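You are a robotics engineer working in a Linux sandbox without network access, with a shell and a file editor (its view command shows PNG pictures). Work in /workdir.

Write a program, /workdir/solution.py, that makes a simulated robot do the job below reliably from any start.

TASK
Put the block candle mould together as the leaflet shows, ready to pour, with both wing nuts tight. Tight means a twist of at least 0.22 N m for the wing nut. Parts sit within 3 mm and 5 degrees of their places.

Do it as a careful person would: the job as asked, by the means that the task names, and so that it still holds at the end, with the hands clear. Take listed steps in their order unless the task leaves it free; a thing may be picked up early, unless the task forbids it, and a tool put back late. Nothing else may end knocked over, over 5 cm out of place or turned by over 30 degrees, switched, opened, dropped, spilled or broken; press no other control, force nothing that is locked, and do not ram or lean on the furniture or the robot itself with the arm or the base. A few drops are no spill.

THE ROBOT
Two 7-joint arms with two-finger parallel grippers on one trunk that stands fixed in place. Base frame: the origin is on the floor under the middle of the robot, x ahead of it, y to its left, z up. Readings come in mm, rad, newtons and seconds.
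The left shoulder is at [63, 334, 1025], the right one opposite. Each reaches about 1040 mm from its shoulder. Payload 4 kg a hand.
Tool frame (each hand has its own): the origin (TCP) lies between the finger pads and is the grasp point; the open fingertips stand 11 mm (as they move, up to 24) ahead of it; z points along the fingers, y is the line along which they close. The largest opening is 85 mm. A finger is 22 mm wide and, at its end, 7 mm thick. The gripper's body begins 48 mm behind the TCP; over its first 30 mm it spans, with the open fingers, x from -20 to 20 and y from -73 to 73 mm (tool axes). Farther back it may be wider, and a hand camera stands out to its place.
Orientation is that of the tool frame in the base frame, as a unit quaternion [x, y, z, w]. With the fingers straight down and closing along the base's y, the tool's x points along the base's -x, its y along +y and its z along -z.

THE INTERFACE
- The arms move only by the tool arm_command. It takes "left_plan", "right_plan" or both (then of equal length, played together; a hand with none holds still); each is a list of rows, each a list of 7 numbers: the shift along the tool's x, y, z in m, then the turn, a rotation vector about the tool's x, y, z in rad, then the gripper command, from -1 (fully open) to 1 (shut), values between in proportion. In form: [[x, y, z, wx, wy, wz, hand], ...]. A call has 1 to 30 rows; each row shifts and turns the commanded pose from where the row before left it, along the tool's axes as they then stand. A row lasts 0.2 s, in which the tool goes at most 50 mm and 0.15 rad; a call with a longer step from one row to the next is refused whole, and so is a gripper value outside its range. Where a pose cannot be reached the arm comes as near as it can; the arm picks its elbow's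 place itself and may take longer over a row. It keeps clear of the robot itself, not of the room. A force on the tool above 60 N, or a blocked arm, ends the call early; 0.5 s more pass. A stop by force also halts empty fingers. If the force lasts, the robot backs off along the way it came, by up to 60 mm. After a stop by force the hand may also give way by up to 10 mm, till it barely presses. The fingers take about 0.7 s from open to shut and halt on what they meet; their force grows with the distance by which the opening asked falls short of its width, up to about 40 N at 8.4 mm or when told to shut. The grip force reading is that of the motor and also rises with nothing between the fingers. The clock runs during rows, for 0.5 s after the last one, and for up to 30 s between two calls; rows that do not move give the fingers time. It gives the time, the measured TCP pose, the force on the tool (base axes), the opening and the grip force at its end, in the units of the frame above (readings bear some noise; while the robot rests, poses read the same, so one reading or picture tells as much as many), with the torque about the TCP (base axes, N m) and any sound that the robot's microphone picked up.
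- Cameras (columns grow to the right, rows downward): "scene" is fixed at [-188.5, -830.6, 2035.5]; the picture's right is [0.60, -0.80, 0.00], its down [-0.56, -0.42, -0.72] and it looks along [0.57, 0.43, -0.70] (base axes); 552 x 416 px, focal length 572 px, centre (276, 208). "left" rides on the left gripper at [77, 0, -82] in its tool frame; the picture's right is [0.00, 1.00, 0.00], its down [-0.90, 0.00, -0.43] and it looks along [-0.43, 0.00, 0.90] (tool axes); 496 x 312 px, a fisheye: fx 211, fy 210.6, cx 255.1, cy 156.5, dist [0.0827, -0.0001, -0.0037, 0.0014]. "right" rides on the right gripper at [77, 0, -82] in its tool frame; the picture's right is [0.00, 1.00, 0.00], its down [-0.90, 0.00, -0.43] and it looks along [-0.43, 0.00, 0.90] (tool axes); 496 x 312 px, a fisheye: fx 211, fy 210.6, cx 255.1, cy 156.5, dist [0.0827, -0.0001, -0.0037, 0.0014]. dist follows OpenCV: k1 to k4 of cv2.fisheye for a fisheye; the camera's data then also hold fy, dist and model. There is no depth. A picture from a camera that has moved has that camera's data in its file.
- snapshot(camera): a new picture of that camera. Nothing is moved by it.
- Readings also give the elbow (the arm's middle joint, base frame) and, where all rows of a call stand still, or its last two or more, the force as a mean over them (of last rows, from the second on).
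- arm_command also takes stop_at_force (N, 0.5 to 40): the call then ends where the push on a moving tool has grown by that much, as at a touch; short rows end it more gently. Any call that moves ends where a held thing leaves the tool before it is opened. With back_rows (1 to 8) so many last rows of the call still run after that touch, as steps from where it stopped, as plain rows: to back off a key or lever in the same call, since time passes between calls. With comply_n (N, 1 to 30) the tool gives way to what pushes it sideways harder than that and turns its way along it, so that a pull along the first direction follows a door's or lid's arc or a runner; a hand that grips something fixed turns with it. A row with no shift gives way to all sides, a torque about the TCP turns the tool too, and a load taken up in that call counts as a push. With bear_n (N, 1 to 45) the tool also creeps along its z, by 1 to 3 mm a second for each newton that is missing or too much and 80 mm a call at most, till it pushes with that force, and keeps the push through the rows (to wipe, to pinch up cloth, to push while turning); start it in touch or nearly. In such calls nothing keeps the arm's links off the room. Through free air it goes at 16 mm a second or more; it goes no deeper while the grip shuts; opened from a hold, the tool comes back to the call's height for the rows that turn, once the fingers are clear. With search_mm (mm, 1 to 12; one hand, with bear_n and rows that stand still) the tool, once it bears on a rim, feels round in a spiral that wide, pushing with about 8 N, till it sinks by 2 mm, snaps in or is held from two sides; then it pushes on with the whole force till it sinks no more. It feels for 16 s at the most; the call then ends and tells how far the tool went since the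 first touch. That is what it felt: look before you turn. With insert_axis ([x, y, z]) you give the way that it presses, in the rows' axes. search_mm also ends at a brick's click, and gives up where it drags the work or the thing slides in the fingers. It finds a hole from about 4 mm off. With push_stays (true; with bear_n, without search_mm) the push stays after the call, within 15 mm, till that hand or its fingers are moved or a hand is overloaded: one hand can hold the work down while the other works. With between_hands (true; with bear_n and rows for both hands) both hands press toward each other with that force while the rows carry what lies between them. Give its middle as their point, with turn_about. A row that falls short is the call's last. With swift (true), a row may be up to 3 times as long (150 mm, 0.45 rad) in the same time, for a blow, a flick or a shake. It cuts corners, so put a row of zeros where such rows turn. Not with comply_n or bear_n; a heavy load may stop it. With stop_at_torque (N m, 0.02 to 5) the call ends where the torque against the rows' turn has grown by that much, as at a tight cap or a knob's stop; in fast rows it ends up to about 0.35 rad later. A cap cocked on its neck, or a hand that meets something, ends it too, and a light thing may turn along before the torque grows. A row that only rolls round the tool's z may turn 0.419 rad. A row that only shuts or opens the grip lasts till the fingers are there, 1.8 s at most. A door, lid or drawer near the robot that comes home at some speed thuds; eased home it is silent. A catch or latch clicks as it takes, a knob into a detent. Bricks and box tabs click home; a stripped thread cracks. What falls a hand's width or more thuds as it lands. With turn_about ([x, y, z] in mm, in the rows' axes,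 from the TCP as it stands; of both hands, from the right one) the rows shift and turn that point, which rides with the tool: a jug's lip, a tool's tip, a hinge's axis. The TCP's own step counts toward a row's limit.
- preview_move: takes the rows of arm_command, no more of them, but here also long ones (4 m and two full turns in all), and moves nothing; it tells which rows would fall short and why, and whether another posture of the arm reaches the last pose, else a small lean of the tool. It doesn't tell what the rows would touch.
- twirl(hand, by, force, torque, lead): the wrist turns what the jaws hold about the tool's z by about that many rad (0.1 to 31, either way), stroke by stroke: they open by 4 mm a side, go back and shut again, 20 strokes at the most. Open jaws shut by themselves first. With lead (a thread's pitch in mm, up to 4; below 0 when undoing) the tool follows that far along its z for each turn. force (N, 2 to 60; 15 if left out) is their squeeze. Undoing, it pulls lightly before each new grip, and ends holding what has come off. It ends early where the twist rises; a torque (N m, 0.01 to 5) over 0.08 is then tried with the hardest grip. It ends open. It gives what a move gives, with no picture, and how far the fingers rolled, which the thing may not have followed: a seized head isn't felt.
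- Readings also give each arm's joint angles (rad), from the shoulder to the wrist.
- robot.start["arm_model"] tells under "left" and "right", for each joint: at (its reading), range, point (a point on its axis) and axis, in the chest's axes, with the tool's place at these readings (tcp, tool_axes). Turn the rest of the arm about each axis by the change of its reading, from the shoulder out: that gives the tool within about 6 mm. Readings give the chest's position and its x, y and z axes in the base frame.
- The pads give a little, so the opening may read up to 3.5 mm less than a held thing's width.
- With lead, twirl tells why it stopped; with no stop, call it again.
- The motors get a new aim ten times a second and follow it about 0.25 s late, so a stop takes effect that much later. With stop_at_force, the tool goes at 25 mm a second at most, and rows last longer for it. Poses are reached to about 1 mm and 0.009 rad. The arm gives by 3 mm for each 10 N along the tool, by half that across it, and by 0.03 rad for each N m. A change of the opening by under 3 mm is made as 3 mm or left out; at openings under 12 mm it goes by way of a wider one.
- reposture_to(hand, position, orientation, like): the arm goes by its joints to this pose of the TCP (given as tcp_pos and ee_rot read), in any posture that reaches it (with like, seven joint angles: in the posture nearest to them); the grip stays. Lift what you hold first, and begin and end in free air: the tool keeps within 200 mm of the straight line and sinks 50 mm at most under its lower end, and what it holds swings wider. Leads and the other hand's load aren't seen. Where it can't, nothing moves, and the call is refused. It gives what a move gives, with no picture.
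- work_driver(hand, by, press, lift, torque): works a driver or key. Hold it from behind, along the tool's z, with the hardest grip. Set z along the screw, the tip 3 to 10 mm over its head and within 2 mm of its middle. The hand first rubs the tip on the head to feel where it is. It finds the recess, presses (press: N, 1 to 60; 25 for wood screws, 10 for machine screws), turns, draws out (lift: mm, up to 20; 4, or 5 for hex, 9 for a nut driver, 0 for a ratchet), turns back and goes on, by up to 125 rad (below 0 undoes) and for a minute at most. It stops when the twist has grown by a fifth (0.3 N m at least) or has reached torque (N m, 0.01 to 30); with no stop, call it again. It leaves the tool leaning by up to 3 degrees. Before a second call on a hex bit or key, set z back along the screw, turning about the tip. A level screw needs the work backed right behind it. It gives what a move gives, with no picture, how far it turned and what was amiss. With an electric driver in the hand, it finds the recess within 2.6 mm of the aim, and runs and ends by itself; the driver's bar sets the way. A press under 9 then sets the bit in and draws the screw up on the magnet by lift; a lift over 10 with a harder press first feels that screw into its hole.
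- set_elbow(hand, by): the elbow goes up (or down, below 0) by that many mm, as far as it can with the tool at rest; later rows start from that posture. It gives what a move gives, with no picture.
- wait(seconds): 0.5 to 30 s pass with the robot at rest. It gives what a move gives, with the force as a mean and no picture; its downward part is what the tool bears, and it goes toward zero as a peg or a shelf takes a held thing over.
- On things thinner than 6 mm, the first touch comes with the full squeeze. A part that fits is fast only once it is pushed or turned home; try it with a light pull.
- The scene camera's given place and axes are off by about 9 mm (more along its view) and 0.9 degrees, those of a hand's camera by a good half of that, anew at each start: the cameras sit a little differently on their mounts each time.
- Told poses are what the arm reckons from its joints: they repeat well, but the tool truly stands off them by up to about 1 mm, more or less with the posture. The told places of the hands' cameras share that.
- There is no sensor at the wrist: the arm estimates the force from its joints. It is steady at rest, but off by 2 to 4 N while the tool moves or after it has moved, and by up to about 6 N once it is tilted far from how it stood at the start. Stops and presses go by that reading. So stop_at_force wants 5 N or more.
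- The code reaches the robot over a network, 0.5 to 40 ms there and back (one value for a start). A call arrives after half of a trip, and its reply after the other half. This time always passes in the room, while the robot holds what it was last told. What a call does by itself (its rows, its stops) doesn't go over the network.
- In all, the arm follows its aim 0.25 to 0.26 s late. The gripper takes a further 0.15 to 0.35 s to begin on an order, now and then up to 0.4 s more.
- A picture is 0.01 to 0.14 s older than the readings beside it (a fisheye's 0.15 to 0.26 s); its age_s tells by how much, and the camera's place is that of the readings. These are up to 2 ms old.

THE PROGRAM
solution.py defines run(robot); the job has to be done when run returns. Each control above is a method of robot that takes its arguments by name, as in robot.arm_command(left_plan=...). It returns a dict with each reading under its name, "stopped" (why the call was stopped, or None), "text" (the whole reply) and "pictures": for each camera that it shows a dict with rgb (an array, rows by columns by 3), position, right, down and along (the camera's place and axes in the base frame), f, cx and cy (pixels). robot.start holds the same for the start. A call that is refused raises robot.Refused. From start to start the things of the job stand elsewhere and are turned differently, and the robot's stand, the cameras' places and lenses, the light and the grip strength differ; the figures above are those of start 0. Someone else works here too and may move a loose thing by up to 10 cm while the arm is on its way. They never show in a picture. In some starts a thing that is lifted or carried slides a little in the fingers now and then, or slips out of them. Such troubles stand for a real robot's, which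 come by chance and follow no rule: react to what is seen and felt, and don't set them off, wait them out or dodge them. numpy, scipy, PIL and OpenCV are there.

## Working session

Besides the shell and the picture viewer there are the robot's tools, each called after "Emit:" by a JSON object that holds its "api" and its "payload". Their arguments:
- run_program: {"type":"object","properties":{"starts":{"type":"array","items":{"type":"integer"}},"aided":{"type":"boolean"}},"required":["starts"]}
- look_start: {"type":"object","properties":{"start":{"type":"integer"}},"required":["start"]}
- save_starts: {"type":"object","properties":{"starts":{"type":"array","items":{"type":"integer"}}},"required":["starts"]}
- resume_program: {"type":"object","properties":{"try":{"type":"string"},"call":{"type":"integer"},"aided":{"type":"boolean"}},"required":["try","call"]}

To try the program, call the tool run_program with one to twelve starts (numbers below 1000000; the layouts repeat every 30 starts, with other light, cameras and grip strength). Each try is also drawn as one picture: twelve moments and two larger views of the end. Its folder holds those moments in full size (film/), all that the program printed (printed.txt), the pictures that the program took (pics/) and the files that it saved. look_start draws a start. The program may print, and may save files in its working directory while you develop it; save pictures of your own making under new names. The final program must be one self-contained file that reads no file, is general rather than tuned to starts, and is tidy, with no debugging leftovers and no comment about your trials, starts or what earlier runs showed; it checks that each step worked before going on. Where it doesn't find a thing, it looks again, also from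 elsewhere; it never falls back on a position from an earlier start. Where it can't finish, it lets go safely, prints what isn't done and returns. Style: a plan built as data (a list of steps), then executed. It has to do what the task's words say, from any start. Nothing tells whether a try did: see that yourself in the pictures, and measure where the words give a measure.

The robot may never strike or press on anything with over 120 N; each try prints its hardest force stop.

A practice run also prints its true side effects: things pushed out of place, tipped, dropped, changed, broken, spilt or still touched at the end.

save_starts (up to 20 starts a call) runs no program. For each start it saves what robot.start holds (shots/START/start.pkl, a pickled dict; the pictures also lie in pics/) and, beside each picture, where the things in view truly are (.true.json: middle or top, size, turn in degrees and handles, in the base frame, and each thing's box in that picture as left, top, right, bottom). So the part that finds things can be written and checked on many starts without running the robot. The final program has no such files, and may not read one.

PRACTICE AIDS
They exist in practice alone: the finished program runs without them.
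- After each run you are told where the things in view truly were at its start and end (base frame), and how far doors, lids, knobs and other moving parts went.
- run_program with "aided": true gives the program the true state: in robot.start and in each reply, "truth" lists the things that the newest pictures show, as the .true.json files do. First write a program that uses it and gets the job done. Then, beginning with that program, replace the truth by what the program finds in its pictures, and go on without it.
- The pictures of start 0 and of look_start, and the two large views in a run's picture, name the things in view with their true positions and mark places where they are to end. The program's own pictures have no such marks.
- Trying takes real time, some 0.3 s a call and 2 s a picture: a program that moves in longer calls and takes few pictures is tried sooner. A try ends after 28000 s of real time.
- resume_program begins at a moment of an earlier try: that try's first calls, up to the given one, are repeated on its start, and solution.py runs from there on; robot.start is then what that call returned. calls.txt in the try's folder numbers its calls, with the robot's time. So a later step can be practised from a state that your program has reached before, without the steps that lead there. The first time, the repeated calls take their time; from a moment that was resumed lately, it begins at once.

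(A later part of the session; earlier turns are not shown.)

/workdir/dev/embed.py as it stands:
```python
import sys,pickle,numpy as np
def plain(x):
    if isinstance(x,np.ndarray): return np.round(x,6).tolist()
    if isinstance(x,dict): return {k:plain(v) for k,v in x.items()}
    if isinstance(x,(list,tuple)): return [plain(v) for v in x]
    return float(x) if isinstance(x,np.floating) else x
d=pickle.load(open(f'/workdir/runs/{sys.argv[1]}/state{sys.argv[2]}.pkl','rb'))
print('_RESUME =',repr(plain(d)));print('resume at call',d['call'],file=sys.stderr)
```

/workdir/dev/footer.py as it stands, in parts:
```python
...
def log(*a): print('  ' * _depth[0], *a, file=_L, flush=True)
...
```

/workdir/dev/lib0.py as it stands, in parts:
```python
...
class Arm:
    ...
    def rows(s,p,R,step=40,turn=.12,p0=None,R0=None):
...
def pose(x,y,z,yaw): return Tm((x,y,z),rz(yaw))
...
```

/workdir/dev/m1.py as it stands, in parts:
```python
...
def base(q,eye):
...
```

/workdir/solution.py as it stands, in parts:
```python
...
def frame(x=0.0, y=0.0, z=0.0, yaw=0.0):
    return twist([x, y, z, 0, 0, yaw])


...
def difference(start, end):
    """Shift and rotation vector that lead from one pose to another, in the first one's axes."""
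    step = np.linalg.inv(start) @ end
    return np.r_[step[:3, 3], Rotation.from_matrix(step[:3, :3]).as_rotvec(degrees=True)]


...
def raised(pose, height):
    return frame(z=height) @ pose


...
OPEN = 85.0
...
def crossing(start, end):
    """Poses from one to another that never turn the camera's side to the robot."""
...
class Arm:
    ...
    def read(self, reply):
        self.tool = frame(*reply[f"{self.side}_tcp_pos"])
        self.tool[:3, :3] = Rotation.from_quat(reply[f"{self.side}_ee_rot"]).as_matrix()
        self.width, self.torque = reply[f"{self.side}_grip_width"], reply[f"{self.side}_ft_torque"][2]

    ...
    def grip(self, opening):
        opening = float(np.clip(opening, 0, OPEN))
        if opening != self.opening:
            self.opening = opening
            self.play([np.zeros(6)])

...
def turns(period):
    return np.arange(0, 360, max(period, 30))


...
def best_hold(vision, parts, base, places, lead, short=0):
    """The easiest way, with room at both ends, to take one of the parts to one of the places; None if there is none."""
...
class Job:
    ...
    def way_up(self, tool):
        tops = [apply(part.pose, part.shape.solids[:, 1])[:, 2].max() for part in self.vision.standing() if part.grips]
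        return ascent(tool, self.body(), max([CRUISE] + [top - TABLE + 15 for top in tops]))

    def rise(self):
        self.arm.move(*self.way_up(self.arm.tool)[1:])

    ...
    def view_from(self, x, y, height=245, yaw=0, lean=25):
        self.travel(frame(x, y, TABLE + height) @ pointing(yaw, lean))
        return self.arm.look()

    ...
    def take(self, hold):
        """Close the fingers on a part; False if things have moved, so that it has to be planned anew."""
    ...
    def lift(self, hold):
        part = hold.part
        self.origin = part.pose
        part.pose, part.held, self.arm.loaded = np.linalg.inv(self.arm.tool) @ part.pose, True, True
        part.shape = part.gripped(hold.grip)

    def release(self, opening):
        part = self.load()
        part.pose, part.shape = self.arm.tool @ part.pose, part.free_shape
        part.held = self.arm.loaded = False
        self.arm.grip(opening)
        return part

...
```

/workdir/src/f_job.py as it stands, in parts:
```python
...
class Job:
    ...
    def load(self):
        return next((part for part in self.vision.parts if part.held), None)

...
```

```bash
cd /workdir && cat dev/footer.py build.sh lg.sh dev/sv.py dev/t9.py; ls runs | tail -50
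```

```text
# ------------------------------------------------------------------ development only
import pickle, time, traceback, os
np.set_printoptions(suppress=True, precision=2, linewidth=250)
_L = open('log.txt', 'a'); _N = [0]; _J = [None]; _depth = [0]; _calls = [0]; _last = [{}]
def log(*a): print('  ' * _depth[0], *a, file=_L, flush=True)
def six(p): return np.r_[p[:3, 3], heading(p), tilt(p)]
def _wrap(cls, name, post=None):
    f = getattr(cls, name)
    def g(self, *a, **k):
        log(f'>{name}', *[x if isinstance(x, str) else x.name if isinstance(x, Part) else
            f'{x.part.name} w{x.grip.width} at{x.grip.at} lean{180 - tilt(x.tool):.0f} c{x.cost:.1f}' if isinstance(x, Hold) else '' for x in a], f'[call {_calls[0]} t{_last[0].get("clock")}]')
        _depth[0] += 1
        try:
            r = f(self, *a, **k)
            if post: post(self, r, *a)
            elif isinstance(r, (bool, np.bool_)): log('=', r)
            return r
        except Exception as e:
            log('!!', type(e).__name__, e); raise
        finally: _depth[0] -= 1
    setattr(cls, name, g)
def true_near(name, pose):
    key = {'wide band': 'wide', 'narrow band': 'narrow'}.get(name, name)
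    c = [t for t in _last[0].get('truth_', []) if key in t['name'] and 'yaw' in t]
    if not c: return ''
    t = min(c, key=lambda t: np.hypot(*(np.array(t['centre'][:2]) - (pose @ frame(14.25 * (name == 'half')))[:2, 3])))
    p = frame(*t['centre'][:2], t['foot_top_z'][0], t['yaw']) @ frame(-14.25 * (name == 'half'))
    return f'TRUE {six(p)[:4]} tilt {t["tilt"]}'
def _load(self, r, view):
    p = self.load(); w = view.tool @ p.pose
    log('load', six(w), 'm%.2f' % self.vision.match(p, [view], p.pose), 'inhand', difference(np.eye(4), np.linalg.inv(p.pose))[:3], true_near(p.name, w))
_wrap(Job, 'sight_load', _load)
_wrap(Job, 'sight_base', lambda s, r, v: log('base', r, six(s.base.pose), 'm%.2f' % s.vision.match(s.base, [v], s.base.pose), true_near('base', s.base.pose)))
_wrap(Job, 'inspect', lambda s, r, p, place: log('=', r, difference(s.base.pose @ place, p.pose), six(p.pose), 'm%.2f' % _stat[0], true_near(p.name, p.pose)))
_stat = [0]; _mt = Vision.match
def _ma(self, *a):
    _stat[0] = _mt(self, *a); return _stat[0]
Vision.match = _ma
_wrap(Job, 'locate', lambda s, r, p, *a: log('at', six(p.pose), true_near(p.name, p.pose)))
_wrap(Job, 'survey', lambda s, r: log('mount', difference(CAMERA, s.vision.mount)))
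_wrap(Job, 'take', lambda s, r, h: log('=', r, six(h.part.pose), 'w', s.arm.width, true_near(h.part.name, h.part.pose)))
for _n in 'update set_down make_room aim lower insert put recover press press_seal press_half tighten draw_near withdraw'.split(): _wrap(Job, _n)
_wrap(Arm, 'reposture')
_read, _play, _look, _match, _init = Arm.read, Arm.play, Arm.look, Vision.match, Job.__init__
def _rd(self, reply):
    _read(self, reply); t = _last[0].get('truth_', []); _last[0] = dict(reply, truth_=t)
Arm.read = _rd
def _pl(self, steps, **k):
    try: return _play(self, steps, **k)
    finally:
        d = _last[0]; sound = [l for l in d['text'].split('\n') if 'sound' in l or 'hear' in l]
        if k and (d['stopped'] or len(steps) < 0 or 'stop_at_torque' in k) or d['stopped'] or sound:
            log('play', k, np.round(self.tool[:3, 3], 1), 'yaw%.0f' % tool_yaw(self.tool), 'f', d['right_force'], 'T', self.torque, 'w', self.width, (d['stopped'] or '')[:40], sound, *(['SLIP', _J[0].load().name, 'moved', np.round((self.tool @ _J[0].load().pose - _J[0].origin)[:3, 3])] if _J[0] and _J[0].load() and 'left the' in (d['stopped'] or '') else []))
Arm.play = _pl
class _Robot:
    def __init__(s, r): s._r = r; s.start = r.start; s.Refused = r.Refused
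    def __getattr__(s, n):
        def f(**k):
            _calls[0] += 1; d = getattr(s._r, n)(**k)
            if n == 'snapshot': _last[0]['truth_'] = d.get('truth') or []; s.pic = d
            return d
        return f
def _lk(self):
    v = _look(self); j = _J[0]; d = self.robot.pic; _N[0] += 1
    pickle.dump(dict(pic=d['pictures']['right'], p=v.tool[:3, 3], R=v.tool[:3, :3], w=self.width, truth=d.get('truth'),
                     mount=j.vision.mount, parts=[(p.name, p.pose, p.held, {k: getattr(p.shape, k) for k in ('edges', 'solids')}) for p in j.vision.parts]),
                open(f'v{_N[0]:03d}.pkl', 'wb'))
    log(f'view {_N[0]} call {_calls[0]}', np.round(v.tool[:3, 3], 1), 'j', np.round(_last[0]['right_joint angles'], 1))
    return v
Arm.look = _lk
def _state(j):
    b = j.base.shape
    return dict(mount=j.vision.mount, parts=[(p.name, p.pose) for p in j.vision.parts], filled=j.filled, opening=j.arm.opening,
                shape=dict(edges=b.edges, solids=b.solids, inside=b.inside, outside=b.outside, contrast=b.contrast), paint=b.paint.__name__)
def _restore(j, d):
    K = kit(); parts = []
    for name, pose in d['parts']:
        p = [k for k in K if k.name == name][0]; K.remove(p); p.pose = None if pose is None else np.array(pose); parts.append(p)
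    j.vision.parts = parts; j.base = parts[0]; j.vision.mount = np.array(d['mount'])
    j.filled = [np.array(v) for v in d['filled']]; j.arm.opening = d['opening']
    if 'shape' in d: j.base.shape = replace(j.base.shape, paint=globals()[d['paint']], **{k: np.array(v) if k != 'contrast' else v for k, v in d['shape'].items()})
_RESUME = None; _EXP = None; _STOP = 99
def _in(self, robot):
    _init(self, robot); _J[0] = self
    if _RESUME: _restore(self, _RESUME); _calls[0] = _RESUME['call']
Job.__init__ = _in
def _step(i, f):
    def g(job, *a):
        if _RESUME and i < _RESUME['step'] or i >= _STOP: return
        pickle.dump(dict(_state(job), step=i, call=_calls[0]), open(f'state{i}.pkl', 'wb'))
        log(f'=== step {i} call {_calls[0]} t{_last[0].get("clock")}')
        if _EXP:
            _EXP(job); raise SystemExit
        f(job, *a)
    return g
PLAN = [(s[0], _step(i, getattr(Job, s[1].__name__)), *[replace(a, finish=getattr(Job, a.finish.__name__)) if isinstance(a, Seat) and a.finish else a for a in s[2:]]) for i, s in enumerate(PLAN)]
def tru(job, *names):
    job.arm.look()
    for t in _last[0].get('truth_', []):
        if any(n in t['name'] for n in names) and 'yaw' in t: log('TRUE', t['name'], t['centre'], t['yaw'], 'tilt', t['tilt'], t['foot_top_z'])
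    log('tool', np.round(job.arm.tool[:3, 3], 1), 'f', _last[0]['right_force'], 'w', job.arm.width)
_run = run
def run(robot):
    try: _run(_Robot(robot))
    except SystemExit: pass
    except Exception: log(traceback.format_exc()); print(traceback.format_exc()[-600:])
#!/bin/bash
# ./build.sh [debug [RUN STEP [experiment.py]]]   (env STOP=n: skip steps from n on)
cd /workdir; cat src/[a-y]_*.py > solution.py
[ "$1" = debug ] && cat dev/footer.py >> solution.py
[ -n "$2" ] && python3 dev/embed.py $2 $3 >> solution.py
[ -n "$4" ] && cat $4 >> solution.py
[ -n "$STOP" ] && echo "_STOP = $STOP" >> solution.py
python3 -m py_compile solution.py && wc -l solution.py
#!/bin/bash
# lg.sh RUN [from-step] [lines]: compact log
sed -n "/=== step ${2:-2} /,\$p" /workdir/runs/$1/log.txt | grep -v '^ *view\|>sight\|>update\|>locate\|>insert\|>put\|^ *base True\|Q0.45.*\[\]$' | sed "s/  */ /g; s/\[ /[/g; s/\. / /g; s/\.\]/]/g; s/stopped in row//; s/(right hand): //; s/{'stop_at_force': /F/; s/{'stop_at_torque': /Q/; s/ w[0-9.]* at([^)]*)//; s/ \[\]\$//" | grep -v '^ play Q.*w 1[34].[0-9]$' | cut -c1-150 | head -${3:-400}
"""show saved views with overlays: sv.py run n1 n2 ... [-p names] [-f zoom] [-s w,h] [-raw]"""
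import sys;sys.path.insert(0,'/workdir/dev')
from off import *
def scene(run,n):
    v=loadview(f'/workdir/runs/{run}/v{int(n):03d}.pkl');K=kit();parts=[]
    for name,pose,held,sh in v.d['parts']:
        p=[k for k in K if k.name==name][0];K.remove(p);p.pose,p.held=pose,held
        p.shape=replace(p.shape,edges=sh['edges'],solids=sh['solids']);parts.append(p)
    V=Vision(parts);V.mount=v.d['mount'];return V,v
if __name__=='__main__':
    a=sys.argv[1:];opt={}
    for k in ('-p','-f','-s','-c','-n'):
        if k in a: i=a.index(k);opt[k]=a[i+1];del a[i:i+2]
    raw='-raw' in a;a=[x for x in a if x!='-raw'];ims=[];run=a[0]
    for n in a[1:]:
        if '_' in n: run=n;continue
        V,v=scene(run,n);f=float(opt.get('-f',1));size=eval(opt.get('-s','496,312'))
        items=[(p,p.pose) for nm in opt.get('-p','').split(',') if nm for p in V.parts if p.name.startswith(nm) and p.pose is not None]
        items.sort(key=lambda i:(not i[0].held,np.hypot(*(i[1]-v.tool)[:2,3])))
        c=eval(opt['-c']) if '-c' in opt else None
        if items and c is None:
            px=V.pixels(v,*items[0],items[0][0].shape.edges);c=(px.min(0)+px.max(0))/2
        ims.append(draw(V,v,[] if raw else items,f,size,c if c is not None else (248,156),f'{run[-6:]}:{n}'))
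    cv2.imwrite('/workdir/view/a.png',grid(ims,int(opt.get('-n',max(1,int(1500//ims[0].shape[1]))))))
"""in-hand fits: firm against slid"""
import sys;sys.path.insert(0,'/workdir/dev')
from sv import *
import re
C={'half':(14.25,0,45),'seal':(0,0,6),'wide band':(0,0,7),'narrow band':(0,0,7),'bridge':(0,0,5),'nut':(0,0,10.5),'pin':(0,0,56.5),'funnel':(0,0,33.5)}
def hits(V,p,v,pose):
    _,e,t=V.misfits(p,v,pose,1.5);h=(np.abs(e)<.8)*np.minimum(2*t,1);return h.sum(),len(h)
def rep(V,p,v,pose):
    w=v.tool@pose;c=apply(w,[C[p.name]])[0];key=p.name.split()[0]
    T=[t for t in v.truth if key in t['name'] and 'yaw' in t]
    if not T: return 'no truth'
    t=min(T,key=lambda t:np.linalg.norm(c-t['centre']));h,n=hits(V,p,v,pose)
    return '%s t%.0f/%d %3.0f/%3d'%(np.round(c-t['centre']),tilt(w),t['tilt'],h,n)
names=sys.argv[1].split(',')
for run in sys.argv[2:]:
    L=open(f'runs/{run}/log.txt').read().split('\n');prev=None
    for i,l in enumerate(L):
        if '>take' in l: prev=None
        if '>sight_load' in l:
            n=int(re.search(r'view (\d+)',L[i-1]).group(1));V,v=scene(run,n);p=[p for p in V.parts if p.held][0]
            if p.name.split()[0] not in names: continue
            if prev is not None: p.pose=prev
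            pads=np.linalg.inv(p.pose)@frame(z=fingertip(v.d['w'])-8)
            firm=V.fit(p,[v],p.pose,(1,.7,.5,.03,.03,.1),pivot=pads)
            slid=V.sweep(p,[v],p.pose,p.pose@pads@SLIDES@np.linalg.inv(pads));slid=V.fit(p,[v],slid,(3,.7,2,.3,3,.5),pivot=pads)
            sc=[1.5*h-.5*m for h,m in (hits(V,p,v,q) for q in (firm,slid))];k=sc[1]>sc[0]*1.15+3
            prev=(firm,slid)[int(k)];print(run[-6:],n,p.name[:5],'firm',rep(V,p,v,firm),'| slid',rep(V,p,v,slid),'SLID' if k else '')
006_start4
007_start4
008_start4
009_start4
010_start4
011_start4
012_start4
013_start4
014_start4
015_start4
016_start4
017_start100
017_start101
017_start102
017_start103
017_start104
017_start105
017_start106
017_start107
017_start108
017_start109
017_start110
017_start111
018_start0
018_start4
019_start4
020_start4
021_start4
022_start0
022_start4
022_start7
023_start0
023_start4
023_start7
024_start0
024_start13
024_start2
024_start22
024_start4
024_start7
025_start1
025_start10
025_start14
025_start18
025_start2
025_start3
025_start5
025_start6
025_start8
025_start9
```

```bash
cd /workdir && ./lg.sh 025_start2 8 90
```

```text
 === step 8 call 353 t511.5
 >take bridge lean0 c8.0 [call 353 t511.5]
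 at [541.53 -477.59 916 -92.03 0 ] TRUE [542 -478 916 -92] tilt 0
 = False
 = True [541.83 -478.02 916 -92.06 0 ] w 24.1 TRUE [542 -478 916 -92] tilt 0
 >aim bridge lean0 c8.0 [call 364 t529.3]
 load [675.79 -241.1 1057.35 -81.51 0.34] m0.65 inhand [-1.03 0.11 26.75] TRUE [676 -240 1057 -82] tilt 0
 load [683.45 -239.61 1037.29 -82.07 0.17] m0.56 inhand [-1.08 0.08 26.7 ] TRUE [684 -239 1037 -82] tilt 0
 = True
 >lower bridge lean0 c8.0 [call 371 t539.8]
 play F6} [683.6 -238.3 1041.2] yaw-82 f [1.6, -0.2, 3.3] T 0.24 w 24.1  14 the forc
 = False
 >aim bridge lean0 c8.0 [call 380 t551.1]
 load [677.89 -240.28 1055.5 -82.13 0.27] m0.57 inhand [-0.45 0.13 26.9 ] TRUE [678 -240 1051 -82] tilt 3
 load [684.09 -239.82 1036.13 -82.19 0.27] m0.62 inhand [-0.39 0.12 27.07] TRUE [684 -240 1032 -82] tilt 3
 = True
 >lower bridge lean0 c8.0 [call 387 t556.9]
 = True
 >inspect bridge [call 394 t566.9]
 = False [0.58 0.28 0.66 -0 -0 0.05] [684.9 -239.5 1010.66 -81.84 0 ] m0.50 TRUE [685 -240 1010 -82] tilt 0
 !! Trouble the bridge can't be found
 !! Trouble the bridge can't be found
 >withdraw [call 446 t620.1]
```

```bash
cd /workdir && ./lg.sh 025_start5 8 60; echo; ./lg.sh 025_start3 8 50
```

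```text
 === step 8 call 323 t441.3
 >take bridge lean0 c8.2 [call 323 t441.3]
 at [647.15 -452.43 916 -91.77 0 ] TRUE [649 -453 916 -92] tilt 0
 = False
 = True [647.41 -452.45 916 -91.87 0 ] w 24.1 TRUE [649 -453 916 -92] tilt 0
 >aim bridge lean0 c8.2 [call 334 t457.0]
 load [657.95 -235.89 1055.03 -82.86 0.1 ] m0.73 inhand [0.22 0.28 27.97] TRUE [659 -236 1054 -83] tilt 0
 load [658.2 -236.93 1036.44 -82.85 0.1 ] m0.68 inhand [-0.11 0.37 29.06] TRUE [659 -236 1034 -83] tilt 0
 = True
 >lower bridge lean0 c8.2 [call 341 t466.0]
 play F6} [658.8 -235.8 1048.1] yaw-83 f [0.3, 1.2, 0.4] T 0.0 w 24.1  13 the forc
 = False
 >aim bridge lean0 c8.2 [call 347 t473.9]
 load [658.63 -236.05 1054.8 -82.82 0.09] m0.70 inhand [-0.04 0.32 29.5 ] TRUE [660 -236 1053 -83] tilt 1
 load [658.03 -235.92 1036.94 -82.84 0.09] m0.71 inhand [0.09 0.3 29.86] TRUE [659 -236 1036 -83] tilt 1
 = True
 >lower bridge lean0 c8.2 [call 354 t479.5]
 play F6} [659.4 -235.6 1044.8] yaw-83 f [-1.3, 1.8, 4.0] T -0.03 w 24.1  13 the forc
 play F6} [659.6 -236.5 1044.9] yaw-83 f [-3.8, -1.3, 3.0] T -0.12 w 24.1  5 the force
 play F6} [659.3 -235.7 1044.8] yaw-83 f [-3.9, -2.0, 2.7] T -0.09 w 24.1  5 the force
 play F6} [658.5 -235.7 1045.6] yaw-83 f [-2.2, 1.7, 0.3] T -0.02 w 24.1  5 the force
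 play {} [658.8 -235.7 1047.7] yaw-83 f [-2.2, 0.5, 0.5] T -0.13 w 13.3  1 the held [] SLIP bridge moved [11 217 102]
 !! Slipped the part slipped out of the fingers
 !! Slipped the part slipped out of the fingers
 >recover [call 380 t506.6]
 at [841.45 -438.25 916 -91.85 0 ] TRUE [660 -236 1010 -83] tilt 0
 at [760.18 -449.58 916 88.48 0 ] TRUE [660 -236 1010 -83] tilt 0
 = True
 at [759.63 -471.89 916 -91.71 0 ] TRUE [660 -236 1010 -83] tilt 0
 = True
 at [760.9 -447.21 916 88.28 0 ] TRUE [660 -236 1010 -83] tilt 0
 = True
 at [759.97 -443.44 916 -91.62 0 ] TRUE [660 -236 1010 -83] tilt 0
 = True
 at [841.51 -438.97 916 -91.75 0 ] TRUE [660 -236 1010 -83] tilt 0
 = True
 at [842.21 -438.92 916 -91.72 0 ] TRUE [660 -236 1010 -83] tilt 0
 = False
 >make_room [call 473 t603.8]
 !! Trouble there is no room to take the bridge
 !! Trouble there is no room to take the bridge
 >withdraw [call 473 t603.8]

 === step 8 call 231 t339.7
 >take bridge lean0 c8.2 [call 231 t339.7]
 at [597.87 -481.57 916 -103.48 0 ] TRUE [598 -482 916 -103] tilt 0
 = False
 = True [597.92 -481.97 916 -103.29 0 ] w 23.9 TRUE [598 -482 916 -103] tilt 0
 >aim bridge lean0 c8.2 [call 242 t356.3]
 load [646.49 -240 1055.7 -89.24 0.15] m0.91 inhand [0.5 -0.23 26.7 ] TRUE [646 -240 1055 -89] tilt 0
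 load [645.09 -239.76 1037.68 -89.24 0.02] m0.98 inhand [0.64 -0.3 26.42] TRUE [645 -240 1037 -89] tilt 0
 = True
 >lower bridge lean0 c8.2 [call 249 t366.9]
 play F6} [644.9 -240.9 1044.8] yaw91 f [0.5, 1.7, 2.6] T 0.15 w 23.9  12 the forc
 = False
 >aim bridge lean0 c8.2 [call 257 t376.4]
 load [645.99 -240.21 1054.86 -89.3 0.15] m0.91 inhand [0.6 -0.22 26.34] TRUE [646 -241 1054 -89] tilt 0
 load [645.25 -240.04 1037.3 -89.89 0.62] m0.97 inhand [0.66 -0.32 26.2 ] TRUE [645 -241 1036 -90] tilt 1
 = True
 >lower bridge lean0 c8.2 [call 264 t381.9]
 play F6} [645.9 -240.8 1044.8] yaw91 f [-2.2, 0.2, 1.3] T 0.1 w 23.9  12 the forc
 play F6} [646 -240.7 1037.4] yaw91 f [0.9, 0.9, 0.6] T -0.05 w 23.9  7 the force
 = True
 >inspect bridge [call 273 t394.2]
 = True [0.83 0.62 0.36 0 -0 0.13] [645.93 -241.02 1010.36 -89.41 0 ] m0.71 TRUE [646 -241 1010 -89] tilt 0
 === step 9 call 280 t402.7
 >take nut lean35 c2.6 [call 280 t402.7]
 at [651.03 -540.19 908 -96.41 0 ] TRUE [651 -541 908 -95] tilt 0
 = False
 = True [650.97 -540.49 908 -95.49 0 ] w 14.0 TRUE [651 -541 908 -95] tilt 0
 >aim nut lean35 c2.6 [call 291 t418.8]
 load [645.1 -298.11 1055.16 0.4 0.25] m0.83 inhand [-7.99 0.21 27.67] TRUE [645 -298 1055 1] tilt 0
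 load [646.12 -297.41 1037.78 0.88 0.24] m0.83 inhand [-7.9 0.25 27.45] TRUE [646 -297 1037 1] tilt 0
 = True
 >lower nut lean35 c2.6 [call 298 t429.1]
 play F6} [638 -298.1 1053.9] yaw1 f [2.3, -3.9, 2.8] T 0.55 w 14.0  6 the force
 = True
 >tighten nut lean35 c2.6 [call 303 t435.3]
 >inspect nut [call 303 t435.3]
 = True [-0.01 -0.78 0.3 -0 0 -0.17] [646.27 -298.03 1026.3 0.47 0 ] m0.74 TRUE [646 -298 1026 1] tilt 0
 play Q0.45} [646.4 -298.1 1047 ] yaw-52 f [0.2, 0.9, 0.2] T 0.03 w 14.8  15 the torq
 play Q0.45} [645.7 -297.2 1046.7] yaw124 f [-0.9, 2.0, 2.6] T 0.04 w 14.8  2 the torqu
 = True
 >inspect nut [call 390 t604.4]
 = True [-0.16 -0.57 0.06 0 0 -34.98] [645.94 -298.13 1020.06 -34.54 0 ] m0.74 TRUE [646 -298 1020 -35] tilt 0
 === step 10 call 397 t613.3
 >take nut lean40 c4.6 [call 397 t613.3]
 at [672.08 -453.03 908 -109.76 0 ] TRUE [671 -453 908 -111] tilt 0
 = False
 = True [671.3 -453.38 908 -110.53 0 ] w 14.0 TRUE [671 -453 908 -111] tilt 0
 >aim nut lean40 c4.6 [call 408 t630.5]
 load [644.47 -181.95 1054.88 0.34 0.5 ] m0.69 inhand [-8.13 0.29 27.79] TRUE [645 -182 1055 0] tilt 1
 load [644.8 -183.17 1037.66 0.78 0.3 ] m0.75 inhand [-8.08 0.29 27.38] TRUE [645 -183 1037 0] tilt 0
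```

```bash
cd /workdir && grep -H -A6 'SLIP\|left the\|held thing' runs/02[2-5]*/log.txt | grep -v 'view\|>locate' | sed 's/  */ /g; s/runs\///; s/\/log.txt//' | cut -c1-210 | head -90
```

```text
025_start10: play {} [ 652.9 150.5 1093.5] yaw-12 f [0.8, 1.0, 3.5] T 0.06 w 0.0 stopped in row 8 (right hand): the held [] SLIP half moved [-1. -0. 89.]
025_start10- !! Slipped the part slipped out of the fingers
025_start10- !! Slipped the part slipped out of the fingers
025_start10- >recover [call 138 t210.1]
--
025_start10: play {} [ 653.7 152.1 1062.5] yaw-12 f [0.1, -0.5, 1.2] T 0.07 w 0.0 stopped in row 5 (right hand): the held [] SLIP half moved [-1. 1. 58.]
025_start10- !! Slipped the part slipped out of the fingers
025_start10- !! Slipped the part slipped out of the fingers
025_start10- >recover [call 162 t237.8]
--
025_start18: play {} [ 658.7 -455. 1064.4] yaw54 f [-0.5, -1.5, -3.8] T -0.1 w 2.4 stopped in row 12 (right hand): the held ['heard: thud'] SLIP nut moved [ -1. 1. 129.]
025_start18- !! Slipped the part slipped out of the fingers
025_start18- !! Slipped the part slipped out of the fingers
025_start18- >recover [call 509 t739.6]
--
025_start5: play {} [ 658.8 -235.7 1047.7] yaw-83 f [-2.2, 0.5, 0.5] T -0.13 w 13.3 stopped in row 1 (right hand): the held [] SLIP bridge moved [ 11. 217. 102.]
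025_start5- !! Slipped the part slipped out of the fingers
025_start5- !! Slipped the part slipped out of the fingers
025_start5- >recover [call 380 t506.6]
--
025_start6: play {} [ 625.9 -73.9 1025.3] yaw1 f [-3.0, -0.9, 1.0] T -0.11 w 54.8 stopped in row 9 (right hand): the held [] SLIP seal moved [ -0. -2. 100.]
025_start6- !! Slipped the part slipped out of the fingers
025_start6- !! Slipped the part slipped out of the fingers
025_start6- >recover [call 46 t79.6]
--
025_start8: play {} [ 624.9 -247.6 1072.4] yaw3 f [1.6, -1.3, 0.9] T 0.02 w 0.0 stopped in row 4 (right hand): the held [] SLIP half moved [ -13. -292. 66.]
025_start8- !! Slipped the part slipped out of the fingers
025_start8- >recover [call 166 t224.9]
```

```bash
cd /workdir && cat dev/off.py; ls dev; python3 -c "
import pickle
d=pickle.load(open('runs/025_start18/v030.pkl','rb'))
for t in d['truth']: print(t)
"; ls runs/025_start18 | head -5; ls runs/025_start18 | tail -30
```

```text
"""offline access to the program's modules"""
import glob,pickle,sys,types,numpy as np,cv2
np.set_printoptions(suppress=True,precision=2,linewidth=200)
code=''.join(open(f).read() for f in sorted(glob.glob('/workdir/src/[a-y]_*.py')))
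S=types.ModuleType('sol');sys.modules['sol']=S;exec(compile(code,'sol','exec'),S.__dict__)
globals().update({k:v for k,v in S.__dict__.items() if not k.startswith('__')})
def loadview(f):
    d=pickle.load(open(f,'rb'));T=np.eye(4);T[:3,:3]=d['R'];T[:3,3]=d['p'];v=View(d['pic'],T,d['w']);v.truth=d.get('truth');v.name=f;v.d=d;return v
def gam(im,g=.75): return (255*(np.clip(im,0,255)/255.)**g).astype(np.uint8)
def grid(ims,n):
    ims=list(ims)
    while len(ims)%n: ims.append(np.zeros_like(ims[0]))
    return np.vstack([np.hstack(ims[i:i+n]) for i in range(0,len(ims),n)])
def draw(V,v,items,f=4,size=(100,100),centre=None,txt=''):
    """items: (part,pose) pairs"""
    im=gam(cv2.resize(v.image[...,::-1],None,fx=f,fy=f,interpolation=cv2.INTER_CUBIC));c=None
    for k,(part,pose) in enumerate(items):
        P,n=V.visible_edges(v,part,pose);uv=v.project(apply(V.from_camera(v,part,pose),P))
        if c is None: a=v.project(apply(V.from_camera(v,part,pose),part.shape.edges[:,:3]));c=(a.min(0)+a.max(0))/2
        for p in uv: cv2.circle(im,tuple(np.int32(np.round(((p+.5)*f-.5)*16))),18,[(0,255,0),(0,0,255),(255,0,255),(255,255,0)][k%4],-1,cv2.LINE_AA,4)
    if centre is not None: c=centre
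    x=int(np.clip(c[0]-size[0]/2,0,496-size[0]));y=int(np.clip(c[1]-size[1]/2,0,312-size[1]))
    im=im[int(y*f):int(y*f)+int(size[1]*f),int(x*f):int(x*f)+int(size[0]*f)].copy();cv2.putText(im,txt,(4,16),0,.5,(0,255,255),1,cv2.LINE_AA);return im

def tpose(t):
    n=t['name'];P=frame(t['centre'][0],t['centre'][1],t['foot_top_z'][0],t['yaw'])
    if 'half' in n: P=P@frame(-14.25)
    if 'leaflet' in n: P=P@frame(0,-96)
    return P
def truths(views):
    T={}
    for v in views:
        for t in v.truth:
            if 'yaw' not in t: continue
            L=T.setdefault(t['name'],[])
            if not any(np.hypot(*(np.array(t['centre'][:2])-u['centre'][:2]))<15 for u in L): L.append(t)
    return T
def err(part,pose,T,name):
    ds=[difference(tpose(t),pose) for t in T[name]];d=min(ds,key=lambda d:np.hypot(*d[:2]))
    if part.shape.period: 
        t=T[name][int(np.argmin([np.hypot(*d[:2]) for d in ds]))];a=wrapped(heading(pose)-t['yaw'],part.shape.period)
    else: a=0
    return np.r_[d[:3],a]
e1.py
e10.py
e11.py
e12.py
e13.py
e14.py
e2.py
e3.py
e4.py
e5.py
e6.py
e7.py
e8.py
e9.py
embed.py
fit0.py
footer.py
kin.py
lib0.py
m1.py
m2.py
m3.py
meas.py
mounts.pkl
off.py
par0.pkl
par1.pkl
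par2.pkl
plot.py
show.py
summ.py
summ2.py
sv.py
t1.py
t10.py
t2.py
t3.py
t4.py
t5.py
t6.py
t7.py
t8.py
t9.py
vis.py
x1.py
x2.py
{'name': 'mould base', 'centre': [653.0, -236.0, 967.0], 'size': [170.0, 110.0, 133.0], 'yaw': -71.0, 'tilt': 0, 'foot_top_z': [900.0, 1033.0]}
{'name': 'mould seal', 'centre': [653.0, -236.0, 922.0], 'size': [64.0, 54.0, 12.0], 'yaw': 110.0, 'tilt': 0, 'foot_top_z': [916.0, 928.0]}
{'name': 'mould half', 'centre': [657.0, -249.0, 965.0], 'size': [28.0, 47.0, 90.0], 'yaw': -70.0, 'tilt': 0, 'foot_top_z': [920.0, 1010.0]}
{'name': 'mould half', 'centre': [646.0, -219.0, 981.0], 'size': [28.0, 47.0, 90.0], 'yaw': 109.0, 'tilt': 0, 'foot_top_z': [936.0, 1026.0]}
{'name': 'wide clamp band', 'centre': [564.0, -12.0, 907.0], 'size': [62.0, 52.0, 14.0], 'yaw': -78.0, 'tilt': 0, 'foot_top_z': [900.0, 914.0]}
{'name': 'narrow clamp band', 'centre': [548.0, 118.0, 907.0], 'size': [56.0, 46.0, 14.0], 'yaw': -71.0, 'tilt': 0, 'foot_top_z': [900.0, 914.0]}
{'name': 'mould bridge', 'centre': [589.0, -475.0, 921.0], 'size': [144.0, 24.0, 10.0], 'yaw': -107.0, 'tilt': 0, 'foot_top_z': [916.0, 926.0]}
{'name': 'wick pin', 'centre': [736.0, -467.0, 968.0], 'size': [11.0, 11.0, 113.0], 'yaw': -107.0, 'tilt': 1, 'foot_top_z': [912.0, 1025.0]}
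{'name': 'filling funnel', 'centre': [711.0, -553.0, 963.0], 'size': [44.0, 44.0, 67.0], 'yaw': -107.0, 'tilt': 0, 'foot_top_z': [930.0, 997.0]}
{'name': 'wing nut', 'centre': [664.0, -450.0, 918.0], 'size': [36.0, 14.0, 21.0], 'yaw': -115.0, 'tilt': 0, 'foot_top_z': [908.0, 929.0]}
{'name': 'wing nut', 'centre': [638.0, -537.0, 918.0], 'size': [36.0, 14.0, 21.0], 'yaw': -99.0, 'tilt': 0, 'foot_top_z': [908.0, 929.0]}
{'name': 'top black chest drawer', 'centre': [649.0, -190.0, 765.0], 'handles': [[476.0, 73.0, 786.0], [476.0, -454.0, 786.0]], 'moves': 'slides', 'axis': [-1.0, 0.0, 0.0], 'now': 0.0, 'shut_open': [0.0, 353.0]}
{'name': 'fittings rack', 'centre': [656.0, -495.0, 922.0], 'size': [200.0, 200.0, 44.0], 'yaw': -107.0, 'tilt': 0, 'foot_top_z': [900.0, 944.0]}
{'name': 'leaflet', 'centre': [824.0, 90.0, 1033.0], 'size': [420.0, 193.0, 265.0], 'yaw': -90.0, 'tilt': 0, 'foot_top_z': [900.0, 1165.0]}
{'name': 'block candle', 'centre': [860.0, -550.0, 944.0], 'size': [40.0, 30.0, 88.0], 'yaw': -76.0, 'tilt': 0, 'foot_top_z': [900.0, 988.0]}
calls.txt
film
film.png
log.txt
pics
v054.pkl
v055.pkl
v056.pkl
v057.pkl
v058.pkl
v059.pkl
v060.pkl
v061.pkl
v062.pkl
v063.pkl
v064.pkl
v065.pkl
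v066.pkl
v067.pkl
v068.pkl
v069.pkl
v070.pkl
v071.pkl
v072.pkl
v073.pkl
v074.pkl
v075.pkl
v076.pkl
v077.pkl
v078.pkl
v079.pkl
v080.pkl
v081.pkl
v082.pkl
v083.pkl
```

```bash
cd /workdir && grep -n 'view' runs/025_start18/log.txt | tail -32 | cut -c1-100; python3 dev/sv.py 025_start18 1 57 58 60 -raw -f 1.5 -n 2
```

```text
273:       view 52 call 321 [ 653.  -236.4 1062.9] j [ 0.3  0.8  0.5  0.7 -0.3  1.7 -1.2]
289:     view 53 call 372 [ 643.5 -276.6 1080. ] j [-0.   0.4  0.   1.3 -0.3  1.   0.6]
290:     view 54 call 375 [ 642.9 -196.2 1080.1] j [ 0.8  0.5  0.6  1.2  0.   1.2 -0.8]
296:       view 55 call 378 [ 640.8 -530.1 1068.5] j [ 0.3  0.9  0.9  0.8 -0.1  1.5 -1.3]
300:     view 56 call 383 [ 639.8 -528.3  964. ] j [ 0.3  0.9  0.9  1.1 -0.1  1.3 -1.4]
304:       view 57 call 389 [ 626.7 -184.1 1083.9] j [ 0.4  0.3  0.2  1.6 -0.3  0.7  0.3]
309:       view 58 call 393 [ 627.4 -183.9 1064.6] j [ 0.4  0.3  0.2  1.7 -0.3  0.6  0.3]
320:       view 59 call 401 [ 624.9 -222.  1079.8] j [ 0.2  0.3  0.2  1.4 -0.3  1.   0.6]
321:       view 60 call 404 [ 624.2 -141.9 1079.3] j [ 0.9  0.6  0.8  1.2 -0.1  1.2 -0.8]
339:     view 61 call 494 [ 624.6 -222.2 1080.2] j [-0.3  0.4 -0.7  1.4  0.2  1.   0.2]
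340:     view 62 call 497 [ 624.3 -142.5 1079.3] j [ 0.4  0.5 -0.1  1.2  0.5  1.3 -1.2]
346:       view 63 call 500 [ 659.1 -457.6 1071.7] j [-1.   0.9 -1.3  1.   0.4  1.3  0.9]
350:     view 64 call 505 [ 659.3 -455.2  964.4] j [-1.   1.  -1.3  1.3  0.5  1.1  0.9]
359:       view 65 call 515 [ 623.1 -448.3 1145.3] j [-0.8  0.5 -1.   1.2  0.4  1.2 -0.1]
360:       view 66 call 518 [ 574.5 -377.8 1144.7] j [-0.9  0.3 -1.   1.4  0.3  1.1 -0.2]
361:       view 67 call 521 [ 573.  -516.8 1145.3] j [-1.1  0.4 -1.   1.3  0.3  1.2  0.1]
365:       view 68 call 524 [ 640.7 -458.6 1070.9] j [-0.9  1.  -1.3  1.   0.4  1.5  1.1]
369:     view 69 call 529 [ 642.7 -456.3  964.6] j [-1.   1.1 -1.3  1.2  0.4  1.2  1.1]
373:       view 70 call 534 [ 642.3 -456.7 1071. ] j [-1.   0.9 -1.3  1.   0.4  1.4  1.1]
380:       view 71 call 537 [ 647.7 -438.  1070.8] j [ 0.2  0.7  0.1  0.9  0.5  1.6 -1.7]
387:       view 72 call 540 [ 642.7 -455.7 1070.2] j [-0.9  0.9 -1.2  1.   0.3  1.4  1.1]
394:       view 73 call 543 [ 646.3 -436.1 1072. ] j [ 0.2  0.8  0.2  0.8  0.4  1.7 -1.7]
401:       view 74 call 546 [ 639.3 -426.1 1071.2] j [ 0.2  0.5  0.1  1.4  0.6  1.1 -1.3]
405:     view 75 call 551 [ 639.5 -425.9  964.3] j [ 0.2  0.6  0.1  1.6  0.7  0.8 -1.5]
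409:       view 76 call 556 [ 638.7 -426.6 1071.3] j [ 0.2  0.5  0.1  1.4  0.6  1.1 -1.3]
416:       view 77 call 559 [ 641.9 -457.  1071. ] j [-0.9  0.9 -1.2  1.   0.3  1.4  1.2]
423:       view 78 call 562 [ 644.1 -431.  1071. ] j [ 0.2  0.5  0.1  1.3  0.5  1.2 -1.4]
430:       view 79 call 565 [ 647.4 -432.8 1070.2] j [ 0.2  0.8  0.2  0.9  0.4  1.6 -1.6]
437:       view 80 call 568 [ 634.4 -425.1 1070.8] j [ 0.1  0.4  0.1  1.5  0.5  0.9 -1.1]
444:       view 81 call 571 [ 647.2 -433.5 1070.4] j [ 0.2  0.7  0.2  0.9  0.5  1.6 -1.6]
451:       view 82 call 574 [ 644.4 -431.  1070.5] j [ 0.2  0.6  0.2  1.   0.4  1.4 -1.5]
458:       view 83 call 577 [ 642.1 -457.4 1071.1] j [-0.9  0.9 -1.1  1.   0.2  1.4  1.2]
```

View /workdir/view/a.png

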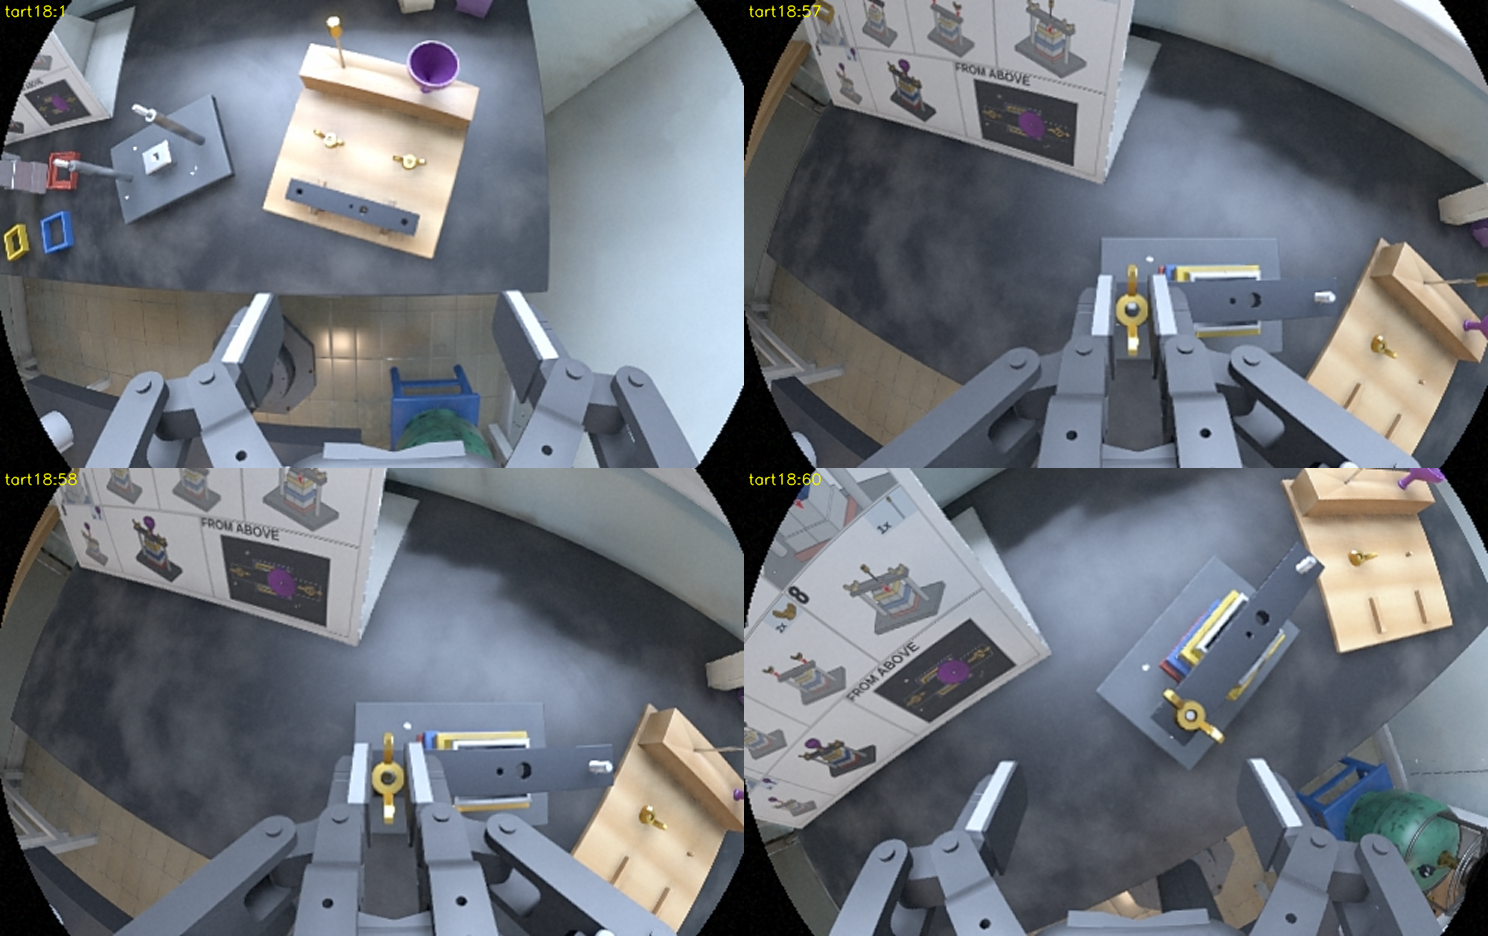

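```bash
cd /workdir && cat > dev/x3.py <<'EOF'
def _drops(job):
    rng = np.random.default_rng(int(abs(job.base.pose[0, 3]) * 1000)); arm = job.arm
    for step in PLAN0:
        if len(step) < 4: continue
        name, seat = step[2:]
        parts = [p for p in job.vision.parts if p.name == name and p.pose is not None and not getattr(p, 'done', 0)]
        places = [place @ frame(yaw=t) for place in seat.places for t in turns(seat.period)]
        try:
            for _ in range(2):
                hold = best_hold(job.vision, parts, job.base.pose, places, seat.lead, seat.short)
                if hold is None or job.take(hold): break
            else: continue
            if hold is None: log('NOHOLD', name); continue
            part = hold.part; part.done = 1; job.lift(hold)
            goal = raised(job.base.pose @ hold.place @ np.linalg.inv(part.pose), seat.lead + 4)
            up = job.way_up(arm.tool); way = up[1:] + crossing(up[-1], job.way_up(goal)[-1])
            k = int(rng.integers(1, len(up) - 1)) if rng.random() < .8 else int(rng.integers(len(up) - 2, len(way) - 2))
            way = [arm.tool] + way[:k + 4]; rows = []
            for i, (a, b) in enumerate(zip(way, way[1:])):
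                d = difference(a, b); n = int(max(np.linalg.norm(d[:3]) / 45, np.linalg.norm(d[3:]) / 8.5)) + 1
                o = arm.opening if i < k else min(hold.grip.width + 9, 85)
                rows += [[*(d[:3] / 1000 / n).tolist(), *np.radians(d[3:] / n).tolist(), float(1 - 2 * o / OPEN)]] * n
            at = way[min(k + 1, len(way) - 1)] @ part.pose
            arm.read(arm.robot.arm_command(right_plan=rows[:30])); arm.opening = o
            job.release(o); part.pose = None; job.rise(); arm.grip(OPEN); arm.robot.wait(seconds=3)
            x, y = at[:2, 3]; x = min(x, 720)
            log('DROP', name, 'from', np.round(at[:3, 3]), 'origin', np.round(job.origin[:3, 3]), 'first', _N[0] + 1)
            for dx, dy, h, yaw in ((-30, 0, 200, 0), (-60, 70, 190, -35), (-60, -70, 190, 35)):
                job.view_from(x + dx, y + dy, h, yaw)
            key = name.split()[0]
            for t in _last[0].get('truth_', []):
                if key in t['name'] and 'yaw' in t: log('LANDS', t['name'], t['centre'], t['yaw'], 'tilt', t['tilt'], t['foot_top_z'])
        except Trouble as e:
            log('TROUBLE', name, e)
            if job.load(): p = job.release(OPEN); p.pose = None
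            job.rise()
PLAN = PLAN[:2] + [('drops', _drops)]
EOF
sed -i 's/^PLAN = \[(s\[0\], _step/PLAN0 = PLAN\nPLAN = [(s[0], _step/' dev/footer.py && ./build.sh debug && cat dev/x3.py >> solution.py && python3 -m py_compile solution.py
```

```text
1421 solution.py
```

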